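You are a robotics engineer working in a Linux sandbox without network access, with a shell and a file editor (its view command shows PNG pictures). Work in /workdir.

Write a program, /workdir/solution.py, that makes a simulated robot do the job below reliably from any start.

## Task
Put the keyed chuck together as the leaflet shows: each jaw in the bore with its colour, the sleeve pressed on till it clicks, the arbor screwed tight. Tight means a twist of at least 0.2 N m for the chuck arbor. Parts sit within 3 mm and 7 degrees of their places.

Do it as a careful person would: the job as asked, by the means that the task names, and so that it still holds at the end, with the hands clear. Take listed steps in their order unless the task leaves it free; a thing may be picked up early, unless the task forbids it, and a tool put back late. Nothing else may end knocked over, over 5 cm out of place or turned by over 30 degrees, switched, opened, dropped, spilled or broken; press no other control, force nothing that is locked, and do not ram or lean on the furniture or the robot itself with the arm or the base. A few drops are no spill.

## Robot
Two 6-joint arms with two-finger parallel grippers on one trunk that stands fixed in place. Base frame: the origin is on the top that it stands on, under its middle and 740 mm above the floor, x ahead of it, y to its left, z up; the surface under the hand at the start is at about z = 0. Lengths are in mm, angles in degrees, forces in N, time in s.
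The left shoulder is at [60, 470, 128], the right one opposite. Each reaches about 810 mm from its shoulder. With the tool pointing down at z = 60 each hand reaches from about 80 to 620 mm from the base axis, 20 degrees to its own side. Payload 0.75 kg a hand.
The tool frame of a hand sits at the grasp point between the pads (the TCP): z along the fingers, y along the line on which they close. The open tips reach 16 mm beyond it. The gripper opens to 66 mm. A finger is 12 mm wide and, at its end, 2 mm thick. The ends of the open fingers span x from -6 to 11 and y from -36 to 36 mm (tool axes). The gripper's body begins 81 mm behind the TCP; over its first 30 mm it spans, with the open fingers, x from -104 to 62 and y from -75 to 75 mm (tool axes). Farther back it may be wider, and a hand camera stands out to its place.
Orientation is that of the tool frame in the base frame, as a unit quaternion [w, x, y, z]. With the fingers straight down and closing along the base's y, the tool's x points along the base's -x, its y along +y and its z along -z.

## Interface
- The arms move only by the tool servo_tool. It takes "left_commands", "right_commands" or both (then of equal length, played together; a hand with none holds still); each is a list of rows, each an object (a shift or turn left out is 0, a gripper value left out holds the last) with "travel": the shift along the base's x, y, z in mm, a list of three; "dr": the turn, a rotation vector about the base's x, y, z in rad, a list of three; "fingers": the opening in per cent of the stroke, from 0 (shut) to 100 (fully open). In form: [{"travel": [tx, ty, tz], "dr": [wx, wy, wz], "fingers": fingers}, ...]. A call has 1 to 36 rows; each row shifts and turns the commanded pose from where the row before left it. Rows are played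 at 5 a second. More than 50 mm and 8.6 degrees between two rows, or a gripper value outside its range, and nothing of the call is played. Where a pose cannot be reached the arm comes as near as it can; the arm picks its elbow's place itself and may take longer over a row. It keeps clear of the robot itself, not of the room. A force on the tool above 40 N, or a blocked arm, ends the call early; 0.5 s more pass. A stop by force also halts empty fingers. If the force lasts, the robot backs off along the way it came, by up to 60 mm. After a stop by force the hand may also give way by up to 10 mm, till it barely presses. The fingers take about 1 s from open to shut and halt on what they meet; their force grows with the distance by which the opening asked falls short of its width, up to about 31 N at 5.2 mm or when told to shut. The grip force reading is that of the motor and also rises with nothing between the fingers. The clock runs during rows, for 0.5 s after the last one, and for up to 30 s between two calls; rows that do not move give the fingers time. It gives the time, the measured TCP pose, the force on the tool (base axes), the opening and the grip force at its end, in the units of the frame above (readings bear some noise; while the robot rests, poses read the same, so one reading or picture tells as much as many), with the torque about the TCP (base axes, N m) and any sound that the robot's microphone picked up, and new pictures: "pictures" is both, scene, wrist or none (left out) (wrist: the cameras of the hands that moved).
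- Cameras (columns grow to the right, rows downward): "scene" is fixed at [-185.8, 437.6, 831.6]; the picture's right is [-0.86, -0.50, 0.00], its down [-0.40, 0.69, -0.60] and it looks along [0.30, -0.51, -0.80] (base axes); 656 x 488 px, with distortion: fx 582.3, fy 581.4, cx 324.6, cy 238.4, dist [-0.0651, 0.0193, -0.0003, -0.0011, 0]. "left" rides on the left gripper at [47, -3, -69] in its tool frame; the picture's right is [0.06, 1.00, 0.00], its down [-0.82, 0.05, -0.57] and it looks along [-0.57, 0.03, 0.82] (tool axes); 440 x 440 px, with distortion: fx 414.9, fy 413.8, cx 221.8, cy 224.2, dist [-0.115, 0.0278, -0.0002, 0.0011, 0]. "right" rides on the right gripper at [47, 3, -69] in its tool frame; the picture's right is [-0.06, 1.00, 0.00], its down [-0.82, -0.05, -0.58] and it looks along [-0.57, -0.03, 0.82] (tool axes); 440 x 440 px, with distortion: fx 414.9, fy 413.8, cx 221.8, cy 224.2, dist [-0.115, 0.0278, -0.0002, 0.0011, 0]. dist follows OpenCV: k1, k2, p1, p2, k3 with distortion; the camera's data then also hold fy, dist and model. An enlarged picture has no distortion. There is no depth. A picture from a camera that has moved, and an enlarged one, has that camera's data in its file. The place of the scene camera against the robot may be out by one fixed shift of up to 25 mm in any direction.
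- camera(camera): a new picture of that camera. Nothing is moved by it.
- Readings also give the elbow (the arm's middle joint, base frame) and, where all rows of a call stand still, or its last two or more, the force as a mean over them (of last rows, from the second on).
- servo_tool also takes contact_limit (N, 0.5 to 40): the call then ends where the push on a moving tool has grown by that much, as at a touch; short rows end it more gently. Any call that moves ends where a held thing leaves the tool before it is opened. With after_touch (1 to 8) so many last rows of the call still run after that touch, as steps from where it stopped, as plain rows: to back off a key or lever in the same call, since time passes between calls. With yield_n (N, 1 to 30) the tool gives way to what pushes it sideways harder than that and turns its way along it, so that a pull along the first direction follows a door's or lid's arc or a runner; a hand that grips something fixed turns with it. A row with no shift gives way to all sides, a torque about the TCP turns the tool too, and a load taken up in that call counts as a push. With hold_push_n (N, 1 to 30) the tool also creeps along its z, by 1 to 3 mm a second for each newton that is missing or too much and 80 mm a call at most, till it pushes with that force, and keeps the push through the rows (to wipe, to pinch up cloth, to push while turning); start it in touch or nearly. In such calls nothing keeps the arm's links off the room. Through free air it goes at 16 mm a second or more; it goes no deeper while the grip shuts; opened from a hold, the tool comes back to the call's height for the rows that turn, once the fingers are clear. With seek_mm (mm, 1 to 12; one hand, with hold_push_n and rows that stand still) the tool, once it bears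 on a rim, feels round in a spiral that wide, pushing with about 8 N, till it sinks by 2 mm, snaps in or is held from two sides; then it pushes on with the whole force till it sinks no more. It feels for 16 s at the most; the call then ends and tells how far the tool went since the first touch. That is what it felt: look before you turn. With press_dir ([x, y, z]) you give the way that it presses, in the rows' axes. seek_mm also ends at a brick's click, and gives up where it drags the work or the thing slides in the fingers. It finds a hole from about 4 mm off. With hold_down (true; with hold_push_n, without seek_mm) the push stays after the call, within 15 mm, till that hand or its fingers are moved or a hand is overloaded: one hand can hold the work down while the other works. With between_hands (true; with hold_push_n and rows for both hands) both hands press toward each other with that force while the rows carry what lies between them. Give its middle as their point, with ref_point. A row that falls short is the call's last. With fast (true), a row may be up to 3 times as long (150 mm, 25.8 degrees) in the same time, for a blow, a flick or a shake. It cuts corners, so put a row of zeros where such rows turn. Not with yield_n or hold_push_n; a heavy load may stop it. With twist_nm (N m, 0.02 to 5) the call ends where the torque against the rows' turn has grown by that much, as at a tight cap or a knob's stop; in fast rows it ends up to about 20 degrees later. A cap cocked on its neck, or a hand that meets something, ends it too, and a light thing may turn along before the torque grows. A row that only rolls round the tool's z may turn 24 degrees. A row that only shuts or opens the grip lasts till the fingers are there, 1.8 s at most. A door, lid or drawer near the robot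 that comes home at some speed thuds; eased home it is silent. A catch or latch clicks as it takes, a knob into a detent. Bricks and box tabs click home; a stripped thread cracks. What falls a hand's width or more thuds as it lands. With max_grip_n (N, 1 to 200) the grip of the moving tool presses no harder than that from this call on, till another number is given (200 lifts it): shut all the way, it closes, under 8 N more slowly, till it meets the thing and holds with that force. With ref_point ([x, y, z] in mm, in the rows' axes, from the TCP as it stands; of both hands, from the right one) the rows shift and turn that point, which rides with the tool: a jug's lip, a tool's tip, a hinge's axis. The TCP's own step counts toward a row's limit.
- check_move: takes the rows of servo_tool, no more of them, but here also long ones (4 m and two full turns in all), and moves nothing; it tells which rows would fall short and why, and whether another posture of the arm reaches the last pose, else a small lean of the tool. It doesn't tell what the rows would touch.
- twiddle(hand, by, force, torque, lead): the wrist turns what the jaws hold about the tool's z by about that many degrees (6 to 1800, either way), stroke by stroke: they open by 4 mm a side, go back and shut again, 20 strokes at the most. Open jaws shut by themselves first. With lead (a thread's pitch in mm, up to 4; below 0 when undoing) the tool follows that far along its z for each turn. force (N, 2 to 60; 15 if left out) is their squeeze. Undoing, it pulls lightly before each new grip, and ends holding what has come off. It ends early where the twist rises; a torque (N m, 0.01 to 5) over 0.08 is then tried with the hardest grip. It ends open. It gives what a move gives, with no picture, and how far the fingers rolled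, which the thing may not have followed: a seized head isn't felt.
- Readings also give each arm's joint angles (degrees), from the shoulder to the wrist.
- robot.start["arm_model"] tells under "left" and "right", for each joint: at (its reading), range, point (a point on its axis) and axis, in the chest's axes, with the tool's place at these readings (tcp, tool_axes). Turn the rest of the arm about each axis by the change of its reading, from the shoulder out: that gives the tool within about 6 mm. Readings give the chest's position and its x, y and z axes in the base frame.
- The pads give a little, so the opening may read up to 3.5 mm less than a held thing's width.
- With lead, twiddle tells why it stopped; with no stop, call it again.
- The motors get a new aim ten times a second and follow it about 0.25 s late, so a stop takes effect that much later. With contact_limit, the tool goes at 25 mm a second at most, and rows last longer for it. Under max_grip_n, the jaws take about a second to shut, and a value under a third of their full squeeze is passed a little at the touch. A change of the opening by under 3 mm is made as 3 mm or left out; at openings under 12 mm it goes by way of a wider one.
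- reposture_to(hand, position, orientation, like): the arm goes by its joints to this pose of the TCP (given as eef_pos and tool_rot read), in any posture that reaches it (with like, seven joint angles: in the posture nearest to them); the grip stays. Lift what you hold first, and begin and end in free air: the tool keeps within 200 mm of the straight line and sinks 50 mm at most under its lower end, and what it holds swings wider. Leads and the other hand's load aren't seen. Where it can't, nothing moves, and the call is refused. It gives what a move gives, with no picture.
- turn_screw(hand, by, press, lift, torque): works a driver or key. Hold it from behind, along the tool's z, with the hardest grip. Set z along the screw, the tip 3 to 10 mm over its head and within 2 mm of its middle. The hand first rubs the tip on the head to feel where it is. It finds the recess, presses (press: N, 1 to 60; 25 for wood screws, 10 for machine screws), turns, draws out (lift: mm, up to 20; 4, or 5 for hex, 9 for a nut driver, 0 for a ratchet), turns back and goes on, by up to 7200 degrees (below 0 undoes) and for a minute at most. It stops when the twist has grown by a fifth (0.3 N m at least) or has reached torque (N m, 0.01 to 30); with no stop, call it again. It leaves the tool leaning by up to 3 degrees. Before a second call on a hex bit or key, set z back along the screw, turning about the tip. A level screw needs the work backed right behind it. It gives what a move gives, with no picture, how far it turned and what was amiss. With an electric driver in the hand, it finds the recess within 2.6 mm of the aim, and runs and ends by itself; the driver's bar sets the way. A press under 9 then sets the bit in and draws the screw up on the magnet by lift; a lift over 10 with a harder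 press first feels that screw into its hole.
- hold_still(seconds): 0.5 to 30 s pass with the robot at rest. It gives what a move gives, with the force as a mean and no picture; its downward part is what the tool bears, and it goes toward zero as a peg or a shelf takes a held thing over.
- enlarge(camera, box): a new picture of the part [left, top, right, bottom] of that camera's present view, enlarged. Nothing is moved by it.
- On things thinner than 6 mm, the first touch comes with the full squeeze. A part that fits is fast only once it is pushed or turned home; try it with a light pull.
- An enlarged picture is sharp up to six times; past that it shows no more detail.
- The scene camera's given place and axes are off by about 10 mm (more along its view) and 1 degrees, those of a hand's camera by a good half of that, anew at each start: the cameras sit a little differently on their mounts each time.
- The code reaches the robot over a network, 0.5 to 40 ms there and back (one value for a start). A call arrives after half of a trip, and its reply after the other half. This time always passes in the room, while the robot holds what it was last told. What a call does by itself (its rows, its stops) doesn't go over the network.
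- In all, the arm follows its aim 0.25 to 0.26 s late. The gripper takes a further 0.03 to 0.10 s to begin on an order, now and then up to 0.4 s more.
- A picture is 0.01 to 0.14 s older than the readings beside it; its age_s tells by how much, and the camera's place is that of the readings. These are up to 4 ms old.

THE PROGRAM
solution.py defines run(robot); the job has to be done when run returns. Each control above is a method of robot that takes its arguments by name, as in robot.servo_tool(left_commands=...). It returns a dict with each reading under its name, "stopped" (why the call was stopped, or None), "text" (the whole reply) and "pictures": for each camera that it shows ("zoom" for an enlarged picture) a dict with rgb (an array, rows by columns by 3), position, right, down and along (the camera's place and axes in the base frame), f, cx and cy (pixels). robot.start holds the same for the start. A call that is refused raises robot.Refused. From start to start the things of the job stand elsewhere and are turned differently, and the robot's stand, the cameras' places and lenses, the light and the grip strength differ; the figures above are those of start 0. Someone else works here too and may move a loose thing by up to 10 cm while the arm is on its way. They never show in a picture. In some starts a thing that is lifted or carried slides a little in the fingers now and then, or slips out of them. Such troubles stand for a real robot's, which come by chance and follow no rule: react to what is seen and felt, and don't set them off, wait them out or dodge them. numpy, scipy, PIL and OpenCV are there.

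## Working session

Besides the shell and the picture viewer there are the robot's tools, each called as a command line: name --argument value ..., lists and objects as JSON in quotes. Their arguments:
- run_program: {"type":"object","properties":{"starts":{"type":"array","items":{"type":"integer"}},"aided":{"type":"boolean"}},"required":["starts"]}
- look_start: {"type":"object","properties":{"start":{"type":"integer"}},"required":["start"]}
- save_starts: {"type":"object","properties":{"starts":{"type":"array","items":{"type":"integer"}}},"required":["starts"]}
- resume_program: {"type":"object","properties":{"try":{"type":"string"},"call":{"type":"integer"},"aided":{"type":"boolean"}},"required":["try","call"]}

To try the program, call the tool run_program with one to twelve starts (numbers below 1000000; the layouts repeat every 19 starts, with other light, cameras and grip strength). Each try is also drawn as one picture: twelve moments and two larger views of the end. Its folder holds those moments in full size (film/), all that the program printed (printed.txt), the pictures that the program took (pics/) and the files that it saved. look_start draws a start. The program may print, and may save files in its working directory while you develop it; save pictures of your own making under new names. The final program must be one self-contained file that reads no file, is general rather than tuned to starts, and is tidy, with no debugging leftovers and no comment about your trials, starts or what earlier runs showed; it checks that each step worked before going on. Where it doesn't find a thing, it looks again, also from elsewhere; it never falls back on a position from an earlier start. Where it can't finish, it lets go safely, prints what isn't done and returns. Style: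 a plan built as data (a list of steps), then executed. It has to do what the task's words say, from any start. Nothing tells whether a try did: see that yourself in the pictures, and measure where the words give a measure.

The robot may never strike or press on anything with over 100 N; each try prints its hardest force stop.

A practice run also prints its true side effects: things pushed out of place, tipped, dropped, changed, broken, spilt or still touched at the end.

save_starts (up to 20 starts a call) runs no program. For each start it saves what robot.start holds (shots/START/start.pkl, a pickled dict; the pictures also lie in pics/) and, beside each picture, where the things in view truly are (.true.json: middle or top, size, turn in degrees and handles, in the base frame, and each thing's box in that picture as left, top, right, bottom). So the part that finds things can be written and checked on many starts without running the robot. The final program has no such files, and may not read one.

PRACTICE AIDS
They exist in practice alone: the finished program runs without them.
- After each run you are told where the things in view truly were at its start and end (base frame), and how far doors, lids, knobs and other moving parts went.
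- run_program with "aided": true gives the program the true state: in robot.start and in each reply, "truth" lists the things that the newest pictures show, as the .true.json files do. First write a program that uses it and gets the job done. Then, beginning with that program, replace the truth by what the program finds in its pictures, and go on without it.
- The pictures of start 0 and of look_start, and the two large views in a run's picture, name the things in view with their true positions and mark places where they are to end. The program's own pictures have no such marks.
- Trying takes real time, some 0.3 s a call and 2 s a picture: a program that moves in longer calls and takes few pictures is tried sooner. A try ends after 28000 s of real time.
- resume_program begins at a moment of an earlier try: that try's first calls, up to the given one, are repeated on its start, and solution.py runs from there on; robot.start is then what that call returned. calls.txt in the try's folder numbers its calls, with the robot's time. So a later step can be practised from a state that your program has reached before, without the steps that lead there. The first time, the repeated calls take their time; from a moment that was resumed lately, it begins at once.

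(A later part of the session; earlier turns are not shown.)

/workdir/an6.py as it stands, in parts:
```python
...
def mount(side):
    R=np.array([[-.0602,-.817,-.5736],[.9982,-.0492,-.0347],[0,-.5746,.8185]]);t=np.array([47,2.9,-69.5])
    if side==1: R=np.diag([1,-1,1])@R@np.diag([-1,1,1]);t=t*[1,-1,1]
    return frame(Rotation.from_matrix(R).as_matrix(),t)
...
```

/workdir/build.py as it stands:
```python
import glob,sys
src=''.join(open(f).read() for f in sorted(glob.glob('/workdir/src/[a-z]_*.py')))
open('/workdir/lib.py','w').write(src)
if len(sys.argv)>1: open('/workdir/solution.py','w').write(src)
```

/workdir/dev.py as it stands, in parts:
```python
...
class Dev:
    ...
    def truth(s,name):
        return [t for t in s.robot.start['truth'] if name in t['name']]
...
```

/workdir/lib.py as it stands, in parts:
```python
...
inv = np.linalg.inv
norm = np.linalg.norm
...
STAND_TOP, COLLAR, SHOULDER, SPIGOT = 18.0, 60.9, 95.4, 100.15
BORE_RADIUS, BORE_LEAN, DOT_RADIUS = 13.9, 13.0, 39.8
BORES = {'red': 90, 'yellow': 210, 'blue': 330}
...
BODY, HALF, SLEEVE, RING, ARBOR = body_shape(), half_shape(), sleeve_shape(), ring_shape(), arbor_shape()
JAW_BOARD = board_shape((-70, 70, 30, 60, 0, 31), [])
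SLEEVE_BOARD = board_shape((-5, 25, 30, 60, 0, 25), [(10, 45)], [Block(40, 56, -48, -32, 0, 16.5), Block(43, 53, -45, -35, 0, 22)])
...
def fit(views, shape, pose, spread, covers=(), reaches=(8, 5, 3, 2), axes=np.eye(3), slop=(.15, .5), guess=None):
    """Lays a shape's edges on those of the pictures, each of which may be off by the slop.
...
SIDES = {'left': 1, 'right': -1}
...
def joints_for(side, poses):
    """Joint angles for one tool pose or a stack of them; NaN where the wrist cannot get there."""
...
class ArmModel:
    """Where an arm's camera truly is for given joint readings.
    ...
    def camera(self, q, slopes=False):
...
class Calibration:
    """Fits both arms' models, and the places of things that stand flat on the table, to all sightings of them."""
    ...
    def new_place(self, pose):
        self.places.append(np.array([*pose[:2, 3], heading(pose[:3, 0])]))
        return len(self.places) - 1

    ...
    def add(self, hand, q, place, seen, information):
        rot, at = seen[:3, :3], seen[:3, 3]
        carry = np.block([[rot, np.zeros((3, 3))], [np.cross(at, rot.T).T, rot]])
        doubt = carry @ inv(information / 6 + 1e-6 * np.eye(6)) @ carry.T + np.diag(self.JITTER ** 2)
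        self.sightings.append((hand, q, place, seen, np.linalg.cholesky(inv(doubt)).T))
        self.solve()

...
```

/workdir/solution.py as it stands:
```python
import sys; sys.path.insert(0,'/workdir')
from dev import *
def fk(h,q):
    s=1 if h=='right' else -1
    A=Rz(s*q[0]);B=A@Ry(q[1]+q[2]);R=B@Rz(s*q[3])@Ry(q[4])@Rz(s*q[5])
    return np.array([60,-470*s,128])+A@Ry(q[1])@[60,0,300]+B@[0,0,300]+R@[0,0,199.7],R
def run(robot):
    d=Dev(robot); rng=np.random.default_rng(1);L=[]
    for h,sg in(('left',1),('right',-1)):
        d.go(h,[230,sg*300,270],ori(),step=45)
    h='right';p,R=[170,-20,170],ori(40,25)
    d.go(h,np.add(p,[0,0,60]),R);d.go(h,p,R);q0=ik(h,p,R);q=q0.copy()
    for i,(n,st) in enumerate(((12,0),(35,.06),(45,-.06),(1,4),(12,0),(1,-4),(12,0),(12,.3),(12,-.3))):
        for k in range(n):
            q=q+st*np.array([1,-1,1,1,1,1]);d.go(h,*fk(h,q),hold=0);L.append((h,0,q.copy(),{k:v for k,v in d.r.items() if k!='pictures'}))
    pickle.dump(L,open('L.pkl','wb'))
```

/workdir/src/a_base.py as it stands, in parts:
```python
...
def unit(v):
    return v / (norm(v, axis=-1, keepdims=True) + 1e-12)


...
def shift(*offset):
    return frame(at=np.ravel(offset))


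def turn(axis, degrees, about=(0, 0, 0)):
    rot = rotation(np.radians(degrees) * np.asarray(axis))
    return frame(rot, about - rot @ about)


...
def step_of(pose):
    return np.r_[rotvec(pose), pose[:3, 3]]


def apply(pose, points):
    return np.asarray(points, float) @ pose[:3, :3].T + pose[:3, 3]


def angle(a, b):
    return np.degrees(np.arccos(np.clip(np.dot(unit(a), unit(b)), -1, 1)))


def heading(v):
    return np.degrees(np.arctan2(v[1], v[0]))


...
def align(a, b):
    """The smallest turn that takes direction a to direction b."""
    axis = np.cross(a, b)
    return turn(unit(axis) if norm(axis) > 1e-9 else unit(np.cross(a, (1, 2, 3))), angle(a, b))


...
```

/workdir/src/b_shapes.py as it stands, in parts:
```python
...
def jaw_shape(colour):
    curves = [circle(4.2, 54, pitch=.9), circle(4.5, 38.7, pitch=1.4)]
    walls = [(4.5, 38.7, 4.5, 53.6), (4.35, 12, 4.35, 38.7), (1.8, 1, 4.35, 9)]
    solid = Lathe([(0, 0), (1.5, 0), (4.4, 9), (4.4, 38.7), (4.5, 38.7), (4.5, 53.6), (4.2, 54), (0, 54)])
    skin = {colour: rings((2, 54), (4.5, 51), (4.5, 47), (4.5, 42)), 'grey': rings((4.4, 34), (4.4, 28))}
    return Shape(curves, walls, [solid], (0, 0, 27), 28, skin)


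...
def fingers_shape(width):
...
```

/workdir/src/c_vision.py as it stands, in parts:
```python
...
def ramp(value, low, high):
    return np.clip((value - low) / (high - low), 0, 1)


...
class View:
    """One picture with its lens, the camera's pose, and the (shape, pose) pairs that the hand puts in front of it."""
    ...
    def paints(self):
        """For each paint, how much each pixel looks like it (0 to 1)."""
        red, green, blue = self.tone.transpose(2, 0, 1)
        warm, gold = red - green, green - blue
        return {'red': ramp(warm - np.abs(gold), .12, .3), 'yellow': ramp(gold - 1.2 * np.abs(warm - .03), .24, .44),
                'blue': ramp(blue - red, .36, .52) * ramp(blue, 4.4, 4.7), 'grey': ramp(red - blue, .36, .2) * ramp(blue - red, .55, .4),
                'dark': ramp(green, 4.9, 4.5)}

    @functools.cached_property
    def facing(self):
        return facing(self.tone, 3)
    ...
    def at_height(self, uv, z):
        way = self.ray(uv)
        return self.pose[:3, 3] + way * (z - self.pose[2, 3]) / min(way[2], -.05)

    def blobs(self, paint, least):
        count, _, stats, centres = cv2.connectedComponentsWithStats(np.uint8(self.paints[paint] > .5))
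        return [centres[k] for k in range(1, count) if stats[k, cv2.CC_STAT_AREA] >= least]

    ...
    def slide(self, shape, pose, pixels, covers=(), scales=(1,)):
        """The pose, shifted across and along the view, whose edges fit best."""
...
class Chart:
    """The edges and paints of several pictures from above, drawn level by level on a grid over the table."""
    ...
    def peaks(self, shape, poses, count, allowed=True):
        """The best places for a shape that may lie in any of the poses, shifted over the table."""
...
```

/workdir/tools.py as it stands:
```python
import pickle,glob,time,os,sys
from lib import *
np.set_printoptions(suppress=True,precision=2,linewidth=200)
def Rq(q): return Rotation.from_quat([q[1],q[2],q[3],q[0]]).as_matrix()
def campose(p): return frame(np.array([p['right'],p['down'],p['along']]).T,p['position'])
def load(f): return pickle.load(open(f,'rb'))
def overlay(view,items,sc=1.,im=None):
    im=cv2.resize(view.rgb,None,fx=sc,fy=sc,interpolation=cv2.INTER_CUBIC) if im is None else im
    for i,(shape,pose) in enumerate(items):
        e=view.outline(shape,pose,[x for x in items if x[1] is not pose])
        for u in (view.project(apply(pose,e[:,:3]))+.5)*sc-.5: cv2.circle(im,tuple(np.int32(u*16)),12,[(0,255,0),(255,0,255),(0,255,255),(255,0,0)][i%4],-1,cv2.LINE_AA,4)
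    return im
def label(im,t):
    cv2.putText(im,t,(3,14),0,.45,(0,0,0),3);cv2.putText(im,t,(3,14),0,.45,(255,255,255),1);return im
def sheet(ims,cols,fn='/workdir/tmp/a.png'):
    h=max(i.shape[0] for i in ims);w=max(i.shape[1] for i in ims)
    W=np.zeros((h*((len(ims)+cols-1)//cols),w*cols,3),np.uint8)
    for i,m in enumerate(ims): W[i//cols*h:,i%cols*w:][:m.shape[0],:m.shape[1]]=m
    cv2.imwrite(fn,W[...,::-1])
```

```bash
cd /workdir && cat > src/e_find.py <<'EOF'


# ---------------------------------------------------------------- finding things in pictures


def quality(match):
    return match.share * (.55 + .45 * match.paint)


def find_fingers(pictures, mount, width):
    """The camera's pose in the frame of the grip, from pictures that all show the same empty fingers."""
    view = View({**pictures[0], 'rgb': np.max([picture['rgb'] for picture in pictures], 0)}, mount)
    fingers = fingers_shape(width)
    pose = view.slide(fingers, np.eye(4), 70, scales=np.arange(.85, 1.16, .015))
    match = fit([view], fingers, shift(pose[:3, 3]), (.7, 8), reaches=(8, 6, 4, 3, 2, 2), slop=(.001, .001))
    return inv(match.pose) @ mount, match.share


def find_body(view, covers=lambda pose: ()):
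    """The chuck body, from any two of the coloured dots on its stand."""
    dots = [(apply(turn(Z, azimuth), DOT_RADIUS * X), view.at_height(blob, STAND_TOP))
            for colour, azimuth in BORES.items() for blob in view.blobs(colour, 25)]
    guesses = []
    for (a, seen_a), (b, seen_b) in itertools.combinations(dots, 2):
        if norm(a - b) > 1 and abs(norm(seen_a - seen_b) / norm(a - b) - 1) < .16:
            pose = shift(*(seen_a + seen_b)[:2] / 2, 0) @ turn(Z, heading(seen_b - seen_a) - heading(b - a)) @ shift(-(a + b) / 2)
            pose = shift(((seen_a + seen_b) / 2 - view.pose[:3, 3]) * (norm(a - b) / norm(seen_a - seen_b) - 1)) @ pose
            guesses.append(fit([view], BODY, pose, (5, 12), covers(pose), (8, 5)))
    guesses = [fit([view], BODY, guess.pose, (5, 12), covers(guess.pose), (10, 7, 5, 3, 2, 2)) for guess in sorted(guesses, key=quality)[-3:]]
    return max(guesses, key=quality, default=None)


def find_board(views, shape, box, covers):
    poses = Chart(views, box, 3).peaks(shape, [turn(Z, yaw) for yaw in range(0, 360, 3)], 9)
    return max((fit(views, shape, pose, ((1, 1, 3), 5), covers, slop=(.7, 3)) for pose in poses), key=quality)


def resting(shape, up, floor=0):
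    """The pose in which the shape's own direction `up` points up and its lowest point is on the floor."""
    pose = align(unit(np.array(up, float)), Z)
    return shift(0, 0, floor - apply(pose, shape.points)[:, 2].min()) @ pose


def leaning(tilt, azimuth=0):
    return apply(turn(Z, azimuth) @ turn(Y, tilt), Z)


def ways_to_lie(shape, rests, step):
    """All poses to be searched: each (up, floor) at each turn about the vertical."""
    return [turn(Z, yaw) @ resting(shape, up, floor) for up, floor in rests
            for yaw in range(0, 1 if shape.round and abs(up[2]) > .999 else 360, step)]


def find_part(views, chart, shape, poses, covers, allowed=True):
    """Matches for a part at different places, the best first."""
    rough = [fit(views, shape, pose, (12, 5), covers, (5, 3)) for pose in chart.peaks(shape, poses, 24, allowed)]
    matches = []
    for match in sorted(rough, key=quality, reverse=True):
        middle = apply(match.pose, shape.middle)
        if sum(norm(apply(other.pose, shape.middle) - middle) < 20 for other in matches) < 2 and len(matches) < 8:
            matches.append(fit(views, shape, match.pose, (12, 5), covers, (4, 3, 2, 2)))
    matches.sort(key=quality, reverse=True)
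    middles = [apply(match.pose, shape.middle) for match in matches]
    return [match for i, match in enumerate(matches) if all(norm(middles[i] - other) > 20 for other in middles[:i])]


def lying(*tilts):
    return [(leaning(tilt), floor) for tilt in tilts for floor in (0, 9)]


RESTS = {
    'jaw': lying(0, 90) + [(leaning(tilt), 0) for tilt in (78, 102)],
    'half': lying(0, 180, 90, 270) + [(leaning(tilt, azimuth), 0) for tilt in (20, 38, 160) for azimuth in range(0, 360, 60)],
    'sleeve': lying(0, 90, 180) + [(leaning(16), 0)],
    'ring': lying(0) + [(Z, 17), (leaning(18), 0)],
    'arbor': lying(0, 30, 60, 79, 90, 104),
}
EOF
python build.py; cat > an8.py <<'EOF'
from tools import *
from an6 import mount
SH={'red':jaw_shape('red'),'yellow':jaw_shape('yellow'),'blue':jaw_shape('blue'),'half':HALF,'sleeve':SLEEVE,'ring':RING,'arbor':ARBOR}
TN={'red':'red chuck jaw','yellow':'yellow chuck jaw','blue':'blue chuck jaw','half':'split nut half','sleeve':'knurled sleeve','ring':'back ring','arbor':'chuck arbor'}
def prepare(run):
    C=Calibration({h:ArmModel(s,mount(s)) for h,s in SIDES.items()});V={};out=[];ims=[]
    for h,s in SIDES.items():
        ds=[load(f'runs/{run}/{h}_{n}.pkl') for n in('s0','s1','s2','b00','b01','b02','b03')]
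        cig,sh=find_fingers([d['pic'] for d in ds[:5]],mount(s),65.9);out.append(f'{h} fing {sh:.2f} {step_of(cig@inv(mount(s)))*[57,57,57,1,1,1]}')
        def view(d):
            q=joints_for(s,campose(d['pic'])@inv(mount(s)));v=View(d['pic'],C.models[h].camera(q));v.q=q;v.covers=[(fingers_shape(65.9),v.pose@inv(cig))];return v
        for d in ds[2:]:
            v=view(d);m=find_body(v);out.append(f'{m.share:.2f}' if m else 'none')
            if m is None or m.share<.6: continue
            if not C.places or norm(C.pose(len(C.places)-1)[:2,3]-m.pose[:2,3])>35: C.new_place(m.pose)
            C.add(h,v.q,len(C.places)-1,inv(v.pose)@m.pose,m.information)
        body=C.pose(len(C.places)-1);vs=[view(d) for d in ds[:3]];shape=JAW_BOARD if s==1 else SLEEVE_BOARD
        m=find_board(vs,shape,(0,280,*sorted((s*80,s*360))),[(BODY,body)]);out.append(f'board {m.share:.2f}')
        V[h]=(ds,cig,shape,m.pose,body)
    for h,s in SIDES.items():
        ds,cig,shape,bp,body=V[h];k=C.new_place(bp)
        for d in ds[:2]:
            v=view(d);m=fit([v],shape,bp,(1.5,5));out.append(f'{m.share:.2f}/{m.count}')
            if m.share>.5: C.add(h,v.q,k,inv(v.pose)@m.pose,m.information)
        t=[t for t in load(f'runs/{run}/truth.pkl') if t['name']==('jaw board' if s==1 else 'sleeve board')][0]
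        out.append(str(C.places[k]-[*t['centre'][:2],t['yaw']]))
        V[h]=([view(d) for d in ds[:3]],shape,C.pose(k),body)
    print(run,*out);return V
if __name__=='__main__':
    for run in sorted(os.listdir('runs')):
        if run[:3] in('011','012'):
            V=prepare(run);pickle.dump(V,open(f'tmp/V{run}.pkl','wb'))
EOF
sed -i 's/^D=load.*/D=None/' an6.py; time python an8.py
```

```text
011_start0 left fing 0.91 [ 0.25 -0.24 -0.23 -6.3  -2.92 -0.89] 0.77 0.73 0.77 0.71 0.76 board 0.78 right fing 0.91 [  0.06  -0.16  -0.   -11.17   0.5    5.72] 0.79 0.85 0.85 0.82 0.85 board 0.86 0.75/215 0.78/263 [-1.31  2.45  0.04] 0.87/151 0.91/230 [-0.7  -1.35  0.13]
011_start12 left fing 0.92 [-0.12 -0.21 -0.37 -3.07  3.74 -5.81] 0.80 0.73 0.76 0.75 0.76 board 0.82 right fing 0.91 [-0.06 -0.17  0.35 -8.94 -3.24  3.14] 0.80 0.79 0.77 0.80 0.82 board 0.89 0.49/162 0.34/272 [5.03 5.62 0.75] 0.87/144 0.91/230 [-2.44 -2.05 -0.63]
012_start1 left fing 0.90 [ 0.05 -0.31 -0.24 -1.6   4.88 -1.87] 0.76 0.77 0.67 0.77 0.76 board 0.80 right fing 0.91 [ 0.07 -0.01 -0.08  3.62  0.69 -4.5 ] 0.74 0.82 0.75 0.74 0.77 board 0.88 0.82/265 0.75/198 [ 0.48  2.65 -0.48] 0.92/157 0.86/230 [-4.63 -0.36 -1.09]
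012_start10 left fing 0.91 [ 0.04 -0.14 -0.1  -1.13 -1.24 -1.63] 0.74 0.75 0.75 none 0.73 board 0.82 right fing 0.90 [-0.   -0.2   0.09 -0.84  3.18 -1.62] 0.77 0.72 0.81 0.82 0.81 board 0.87 0.50/151 0.51/272 [-8.19 -2.5   0.3 ] 0.90/193 0.88/217 [-6.66 -4.63 -1.08]
012_start2 left fing 0.91 [-0.31 -0.24  0.1  -3.15  3.63 -4.74] 0.80 0.80 0.83 0.81 0.76 board 0.80 right fing 0.91 [ 0.09 -0.44  0.09 -2.96 -3.42 -5.23] 0.75 0.82 0.81 0.79 0.81 board 0.91 0.55/259 0.57/233 [ 2.65  0.57 -0.3 ] 0.90/184 0.91/209 [ 9.1  -0.38 -0.41]
012_start3 left fing 0.90 [ 0.33  0.01 -0.43  0.78 -0.02 -1.21] 0.83 0.83 0.81 0.78 0.78 board 0.82 right fing 0.90 [-0.02 -0.14  0.03 -4.33 -0.43  4.11] 0.77 0.78 0.73 0.77 0.78 board 0.90 0.82/225 0.60/249 [ 1.46 -0.62 -0.56] 0.88/180 0.93/230 [-9.82 -4.61 -1.04]
012_start4 left fing 0.91 [-0.08 -0.11  0.16 -6.78 -1.79  3.6 ] 0.85 0.80 0.78 0.75 0.80 board 0.82 right fing 0.37 [ -0.07   0.1    0.24   2.96   2.13 -11.53] 0.84 0.85 0.81 0.13 0.76 board 0.93 0.82/189 0.82/272 [-3.72  5.48  0.88] 0.92/116 0.94/230 [0.24 1.7  0.45]
012_start5 left fing 0.88 [-0.01 -0.09  0.05  0.59  6.66  2.5 ] 0.88 0.75 0.88 0.82 0.82 board 0.80 right fing 0.90 [-0.15 -0.29  0.25 -2.48  0.11 -0.05] 0.79 0.84 0.83 0.81 0.78 board 0.85 0.82/231 0.78/254 [-6.59  0.6   1.11] 0.80/165 0.87/224 [-3.78 -2.84  0.5 ]
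012_start6 left fing 0.89 [-0.05 -0.06  0.05 -5.51  2.96  5.22] 0.79 0.80 0.81 0.81 0.77 board 0.79 right fing 0.89 [-0.12 -0.    0.15  5.86 -0.46 -1.58] 0.78 0.81 0.78 0.82 0.83 board 0.84 0.80/265 0.72/241 [-0.71 -2.46 -0.55] 0.86/196 0.85/212 [-3.83 -1.81 -0.94]
012_start7 left fing 0.90 [ 0.21  0.08 -0.31  0.86  0.39 -0.19] 0.78 none 0.79 0.82 none board 0.83 right fing 0.91 [ 0.02 -0.05  0.03  3.15 -2.63 -4.59] 0.76 0.82 0.81 0.80 0.79 board 0.89 0.85/253 0.82/225 [-6.91  1.71  0.57] 0.78/119 0.95/230 [-5.55 -1.26  0.45]
012_start8 left fing 0.93 [  0.26  -0.51  -0.26   1.71  -2.72 -11.94] 0.68 0.71 0.73 0.70 0.72 board 0.78 right fing 0.91 [-0.13  0.18  0.15  6.58 -1.07 -4.41] 0.71 0.76 0.80 0.73 0.78 board 0.91 0.77/223 0.81/251 [-2.55 -0.7  -0.18] 0.86/154 0.94/230 [-6.39 -2.97 -0.05]
012_start9 left fing 0.45 [ 0.19 -0.07 -0.31 -7.95 -3.45  3.73] 0.82 0.78 0.76 0.76 0.83 board 0.81 right fing 0.89 [-0.31 -0.13  0.49 -3.23  6.69 -0.13] 0.81 0.82 0.84 0.85 0.79 board 0.87 0.78/222 0.80/264 [-4.26  0.15  0.47] 0.86/150 0.90/226 [-4.89 -2.17  0.37]
real	1m9.912s
user	1m7.966s
sys	0m0.879s
```

```bash
cd /workdir && cat > t.py <<'EOF'
from an8 import *
ims=[]
for run,h in(('012_start4','right'),('012_start9','left'),('012_start8','left')):
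    s=SIDES[h];ds=[load(f'runs/{run}/{h}_{n}.pkl') for n in('s0','s1','s2','b00','b01')]
    cig,sh=find_fingers([d['pic'] for d in ds],mount(s),65.9)
    ims.append(overlay(View({**ds[0]['pic'],'rgb':np.max([d['pic']['rgb'] for d in ds],0)},cig),[(fingers_shape(65.9),np.eye(4))]))
for f in('012_start10/left_b02','012_start7/left_b00','012_start4/right_b02'): ims.append(load(f'runs/{f}.pkl')['pic']['rgb'])
sheet(ims,3)
EOF
python t.py
```

```text
(no output)
```

View /workdir/tmp/a.png

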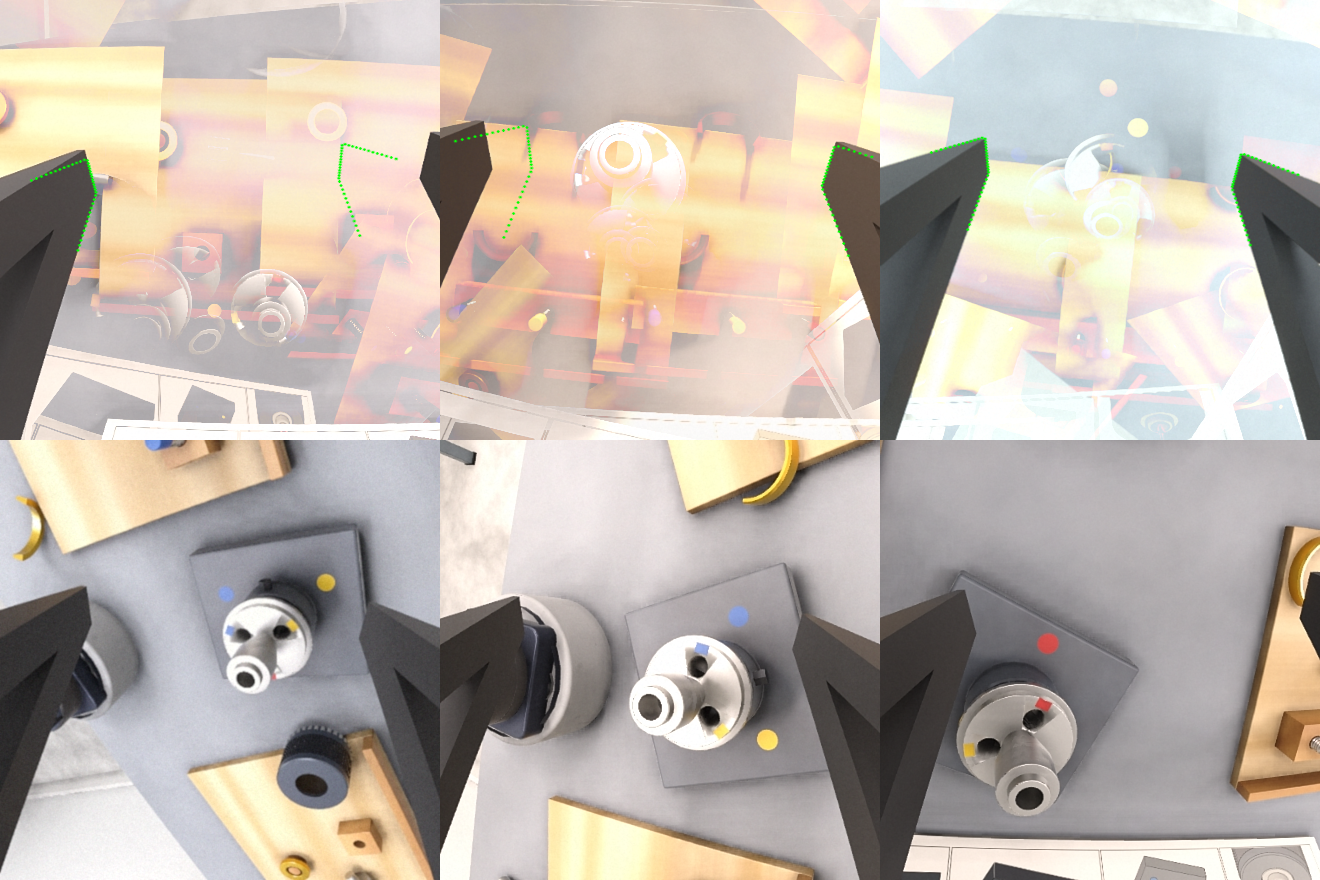

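```bash
cd /workdir && python - <<'EOF'
import re
def sub(f,a,b):
    s=open(f).read();assert a in s,(f,a);open(f,'w').write(s.replace(a,b))
sub('src/c_vision.py','''        warm, gold = red - green, green - blue
        return {'red': ramp(warm - np.abs(gold), .12, .3), 'yellow': ramp(gold - 1.2 * np.abs(warm - .03), .24, .44),
                'blue': ramp(blue - red, .36, .52) * ramp(blue, 4.4, 4.7), 'grey': ramp(red - blue, .36, .2) * ramp(blue - red, .55, .4),
                'dark': ramp(green, 4.9, 4.5)}
''','''        warm, gold = red - green, green - blue
        plain = (np.abs(warm) < .12) & (np.abs(gold + .03) < .14) & (self.rgb.max(2) < 245) & (green > 4.5)
        warm, gold = (chroma - np.float32(np.median(np.r_[chroma[plain], np.zeros(2000)])) for chroma in (warm, gold))
        return {'red': ramp(warm - np.abs(gold), .1, .28), 'yellow': ramp(gold - 1.2 * np.abs(warm - .05), .28, .48),
                'blue': ramp(-warm - gold, .2, .36) * ramp(blue, 4.4, 4.7), 'grey': ramp(np.abs(warm + gold - .05), .38, .24),
                'dark': ramp(green, 4.9, 4.5)}
''')
sub('src/e_find.py',"70, scales=np.arange(.85, 1.16, .015)","110, scales=np.arange(.7, 1.35, .012)")
s=open('src/e_find.py').read()
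a=s.index('def find_body');b=s.index('def find_board')
s=s[:a]+'''def find_body(view, covers=lambda pose: ()):
    """The chuck body, from any two of the coloured marks on its stand and collar."""
    marks = [(colour, apply(turn(Z, azimuth), radius * X), view.at_height(blob, z) - z * Z)
             for colour, azimuth in BORES.items() for radius, z in ((DOT_RADIUS, STAND_TOP), (22.4, COLLAR))
             for blob in view.blobs(colour, 15, 2500)]
    guesses = []
    for (one, a, seen_a), (other, b, seen_b) in itertools.combinations(marks, 2):
        if one != other and abs(norm(seen_a - seen_b) / norm(a - b) - 1) < .17:
            middle = (seen_a + seen_b) / 2
            middle += (middle + 30 * Z - view.pose[:3, 3]) * (norm(a - b) / norm(seen_a - seen_b) - 1)
            pose = shift(middle) @ turn(Z, heading(seen_b - seen_a) - heading(b - a)) @ shift(-(a + b) / 2)
            guesses.append(fit([view], BODY, pose, (5, 12), covers(pose), (8, 5)))
    guesses = [fit([view], BODY, guess.pose, (5, 12), covers(guess.pose), (10, 7, 5, 3, 2, 2))
               for guess in sorted(guesses, key=quality)[-3:]]
    return max(guesses, key=quality, default=None)


'''+s[b:]
open('src/e_find.py','w').write(s)
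sub('src/c_vision.py','def blobs(self, paint, least):','def blobs(self, paint, least, most):')
sub('src/c_vision.py','if stats[k, cv2.CC_STAT_AREA] >= least]','if least <= stats[k, cv2.CC_STAT_AREA] <= most]')
sub('an8.py',"m=fit([v],shape,bp,(1.5,5))","m=fit([v],shape,v.slide(shape,bp,20,scales=np.arange(.96,1.041,.01)),(1.5,5))")
EOF
cat > ed.py <<'EOF'
def sub(f,a,b,n=1):
    f=f if '/' in f or not f[1]=='_' else '/workdir/src/'+f
    s=open(f).read();assert s.count(a)>=1,(f,'missing',a[:80]);assert n==0 or s.count(a)==n,(f,s.count(a),a[:80]);open(f,'w').write(s.replace(a,b))
def between(f,a,b,new):
    f=f if '/' in f or not f[1]=='_' else '/workdir/src/'+f
    s=open(f).read();i=s.index(a);j=s.index(b,i+1) if b else len(s);open(f,'w').write(s[:i]+new+s[j:])
EOF
python build.py; cat > an9.py <<'EOF'
from an8 import *
for run in sorted(os.listdir('runs')):
    if run[:3] not in('011','012'): continue
    V=load(f'tmp/V{run}.pkl');truth=load(f'runs/{run}/truth.pkl');out=[]
    for h,s in SIDES.items():
        vs,shape,bp,body=V[h];t=[t for t in truth if t['name']==('jaw board' if s==1 else 'sleeve board')][0];off=bp[:2,3]-t['centre'][:2]
        ch=Chart(vs,(-50,290,*sorted((s*60,s*400))),1.8)
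        for k in (['red','yellow','blue','half'] if s==1 else ['sleeve','ring','arbor']):
            if len(sys.argv)>1 and k not in sys.argv: continue
            t0=time.time();ms=find_part(vs,ch,SH[k],ways_to_lie(SH[k],RESTS[k if k in RESTS else 'jaw'],15),[(shape,bp),(BODY,body)])
            ts=[t for t in truth if t['name']==TN[k]];o=''
            for m in ms[:len(ts)+1]:
                e=[norm(apply(m.pose,SH[k].middle)-np.r_[off,0]-t['centre']) for t in ts]
                if ts and min(e)<14: o+=f" {quality(m):.2f}({min(e):.0f},{angle(m.pose[:3,2],Z)-ts[np.argmin(e)]['tilt']:.0f})"
                else: o+=f' x{quality(m):.2f}'
            out.append(f'{k[:3]}{o} {time.time()-t0:.0f}s|')
    print(run[4:],*out,flush=True)
EOF
python an8.py | sed 's/\[[^]]*\]//g'; time python an9.py
```

```text
011_start0 left fing 0.91  0.77 0.73 0.77 0.71 0.77 board 0.78 right fing 0.91  0.79 0.85 0.85 0.82 0.85 board 0.86 0.74/216 0.78/263  0.87/151 0.91/230 
011_start12 left fing 0.92  0.80 0.73 0.76 0.75 0.76 board 0.82 right fing 0.91  0.81 0.79 0.77 0.80 0.82 board 0.89 0.80/163 0.83/272  0.87/145 0.91/230 
012_start1 left fing 0.90  0.76 0.77 0.67 0.77 0.76 board 0.80 right fing 0.91  0.74 0.82 0.75 0.74 0.77 board 0.88 0.82/265 0.74/199  0.92/157 0.86/230 
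012_start10 left fing 0.91  0.76 0.75 0.75 0.75 0.73 board 0.82 right fing 0.90  0.77 0.72 0.81 0.82 0.81 board 0.87 0.79/149 0.83/269  0.90/193 0.88/217 
012_start2 left fing 0.91  0.81 0.80 0.83 0.81 0.76 board 0.80 right fing 0.91  0.75 0.82 0.81 0.79 0.81 board 0.91 0.82/259 0.77/222  0.90/184 0.91/209 
012_start3 left fing 0.90  0.83 0.83 0.81 0.78 0.78 board 0.82 right fing 0.90  0.77 0.78 0.73 0.77 0.78 board 0.90 0.82/225 0.83/250  0.88/180 0.93/230 
012_start4 left fing 0.91  0.85 0.80 0.78 0.75 0.80 board 0.82 right fing 0.87  0.84 0.86 0.80 0.83 0.79 board 0.93 0.82/189 0.81/272  0.93/164 0.94/230 
012_start5 left fing 0.88  0.88 0.75 0.88 0.82 0.82 board 0.80 right fing 0.90  0.79 0.84 0.83 0.81 0.78 board 0.85 0.82/231 0.78/254  0.80/165 0.87/224 
012_start6 left fing 0.89  0.79 0.80 0.81 0.81 0.77 board 0.79 right fing 0.89  0.78 0.81 0.78 0.82 0.83 board 0.84 0.80/265 0.78/238  0.86/196 0.85/212 
012_start7 left fing 0.90  0.78 0.76 0.79 0.82 0.82 board 0.83 right fing 0.91  0.76 0.82 0.81 0.80 0.79 board 0.89 0.85/253 0.82/225  0.77/120 0.95/230 
012_start8 left fing 0.93  0.68 0.71 0.73 0.70 0.72 board 0.78 right fing 0.91  0.71 0.77 0.80 0.73 0.78 board 0.91 0.77/223 0.81/251  0.86/154 0.94/230 
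012_start9 left fing 0.86  0.81 0.78 0.76 0.76 0.83 board 0.80 right fing 0.89  0.81 0.82 0.84 0.85 0.79 board 0.87 0.77/233 0.80/266  0.86/150 0.90/226 
start0 red 0.68(2,3) x0.37 2s| yel 0.64(2,2) x0.28 1s| blu 0.41(2,2) x0.37 1s| hal 0.54(1,2) 0.53(3,-10) x0.33 4s| sle 0.77(3,1) x0.33 2s| rin 0.73(1,8) x0.55 1s| arb x0.38 x0.23 3s|
start12 red 0.70(1,1) x0.57 2s| yel x0.34 x0.30 1s| blu 0.72(1,3) x0.57 1s| hal 0.59(3,1) 0.56(5,4) x0.47 4s| sle 0.72(2,0) x0.38 2s| rin 0.64(2,14) x0.35 1s| arb 0.55(1,1) x0.28 3s|
start1 red 0.75(7,2) x0.38 2s| yel x0.45 x0.38 1s| blu 0.72(1,2) x0.42 1s| hal 0.75(8,179) 0.56(1,-4) x0.34 4s| sle 0.67(4,7) x0.27 2s| rin 0.68(2,8) x0.44 1s| arb 0.48(2,1) x0.36 2s|
start10 red 0.65(1,2) x0.31 2s| yel 0.51(2,3) x0.45 1s| blu 0.74(1,2) x0.31 1s| hal 0.56(1,-0) 0.53(1,3) x0.44 4s| sle 0.64(3,1) x0.29 2s| rin 0.52(4,16) x0.48 1s| arb x0.34 x0.30 3s|
start2 red 0.62(2,2) x0.41 2s| yel 0.68(2,2) x0.42 1s| blu 0.72(2,2) x0.41 1s| hal 0.72(10,3) 0.61(9,177) x0.51 4s| sle 0.64(2,0) x0.47 2s| rin 0.78(1,2) x0.34 1s| arb 0.65(2,1) x0.32 3s|
start3 red 0.71(2,2) x0.42 2s| yel 0.68(1,3) x0.42 1s| blu 0.59(3,0) x0.42 1s| hal 0.72(9,173) 0.61(7,2) x0.52 4s| sle 0.66(1,3) x0.36 2s| rin 0.63(2,8) x0.40 1s| arb x0.38 x0.35 3s|
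start4 red 0.71(2,2) x0.31 2s| yel x0.57 0.56(2,2) 1s| blu 0.76(2,2) x0.31 1s| hal 0.75(8,175) 0.62(8,175) x0.48 4s| sle 0.68(2,0) x0.31 2s| rin x0.49 0.48(1,5) 1s| arb 0.60(1,3) x0.34 3s|
start5 red 0.74(1,2) x0.45 2s| yel 0.60(2,2) x0.44 1s| blu 0.68(3,2) x0.45 1s| hal 0.77(10,177) 0.60(3,0) x0.20 4s| sle 0.73(4,0) x0.29 2s| rin 0.76(1,3) x0.45 1s| arb x0.37 x0.28 3s|
start6 red 0.69(2,2) x0.31 2s| yel x0.29 x0.29 1s| blu 0.75(3,2) x0.31 1s| hal 0.66(4,1) 0.38(6,159) x0.33 4s| sle 0.75(2,-1) x0.28 2s| rin x0.74 1s| arb 0.66(2,2) x0.29 3s|
start7 red x0.52 0.49(6,7) 2s| yel x0.33 x0.31 1s| blu 0.76(4,2) x0.44 1s| hal 0.50(11,171) 0.42(2,-6) x0.39 4s| sle 0.69(2,0) x0.26 2s| rin 0.68(1,3) x0.33 1s| arb 0.62(1,1) x0.30 3s|
start8 red 0.69(3,2) x0.60 2s| yel x0.44 x0.22 1s| blu x0.60 0.52(4,3) 2s| hal 0.56(7,173) 0.49(8,6) x0.48 4s| sle 0.62(5,12) x0.27 2s| rin 0.68(2,5) x0.55 1s| arb 0.55(2,1) x0.30 3s|
start9 red 0.68(2,2) x0.55 2s| yel x0.31 x0.31 1s| blu 0.52(1,3) x0.51 1s| hal 0.62(9,173) 0.59(0,0) x0.28 4s| sle 0.73(2,1) x0.31 2s| rin 0.71(3,13) x0.44 1s| arb 0.68(2,1) x0.45 3s|
real	2m56.539s
user	2m55.109s
sys	0m0.283s
```

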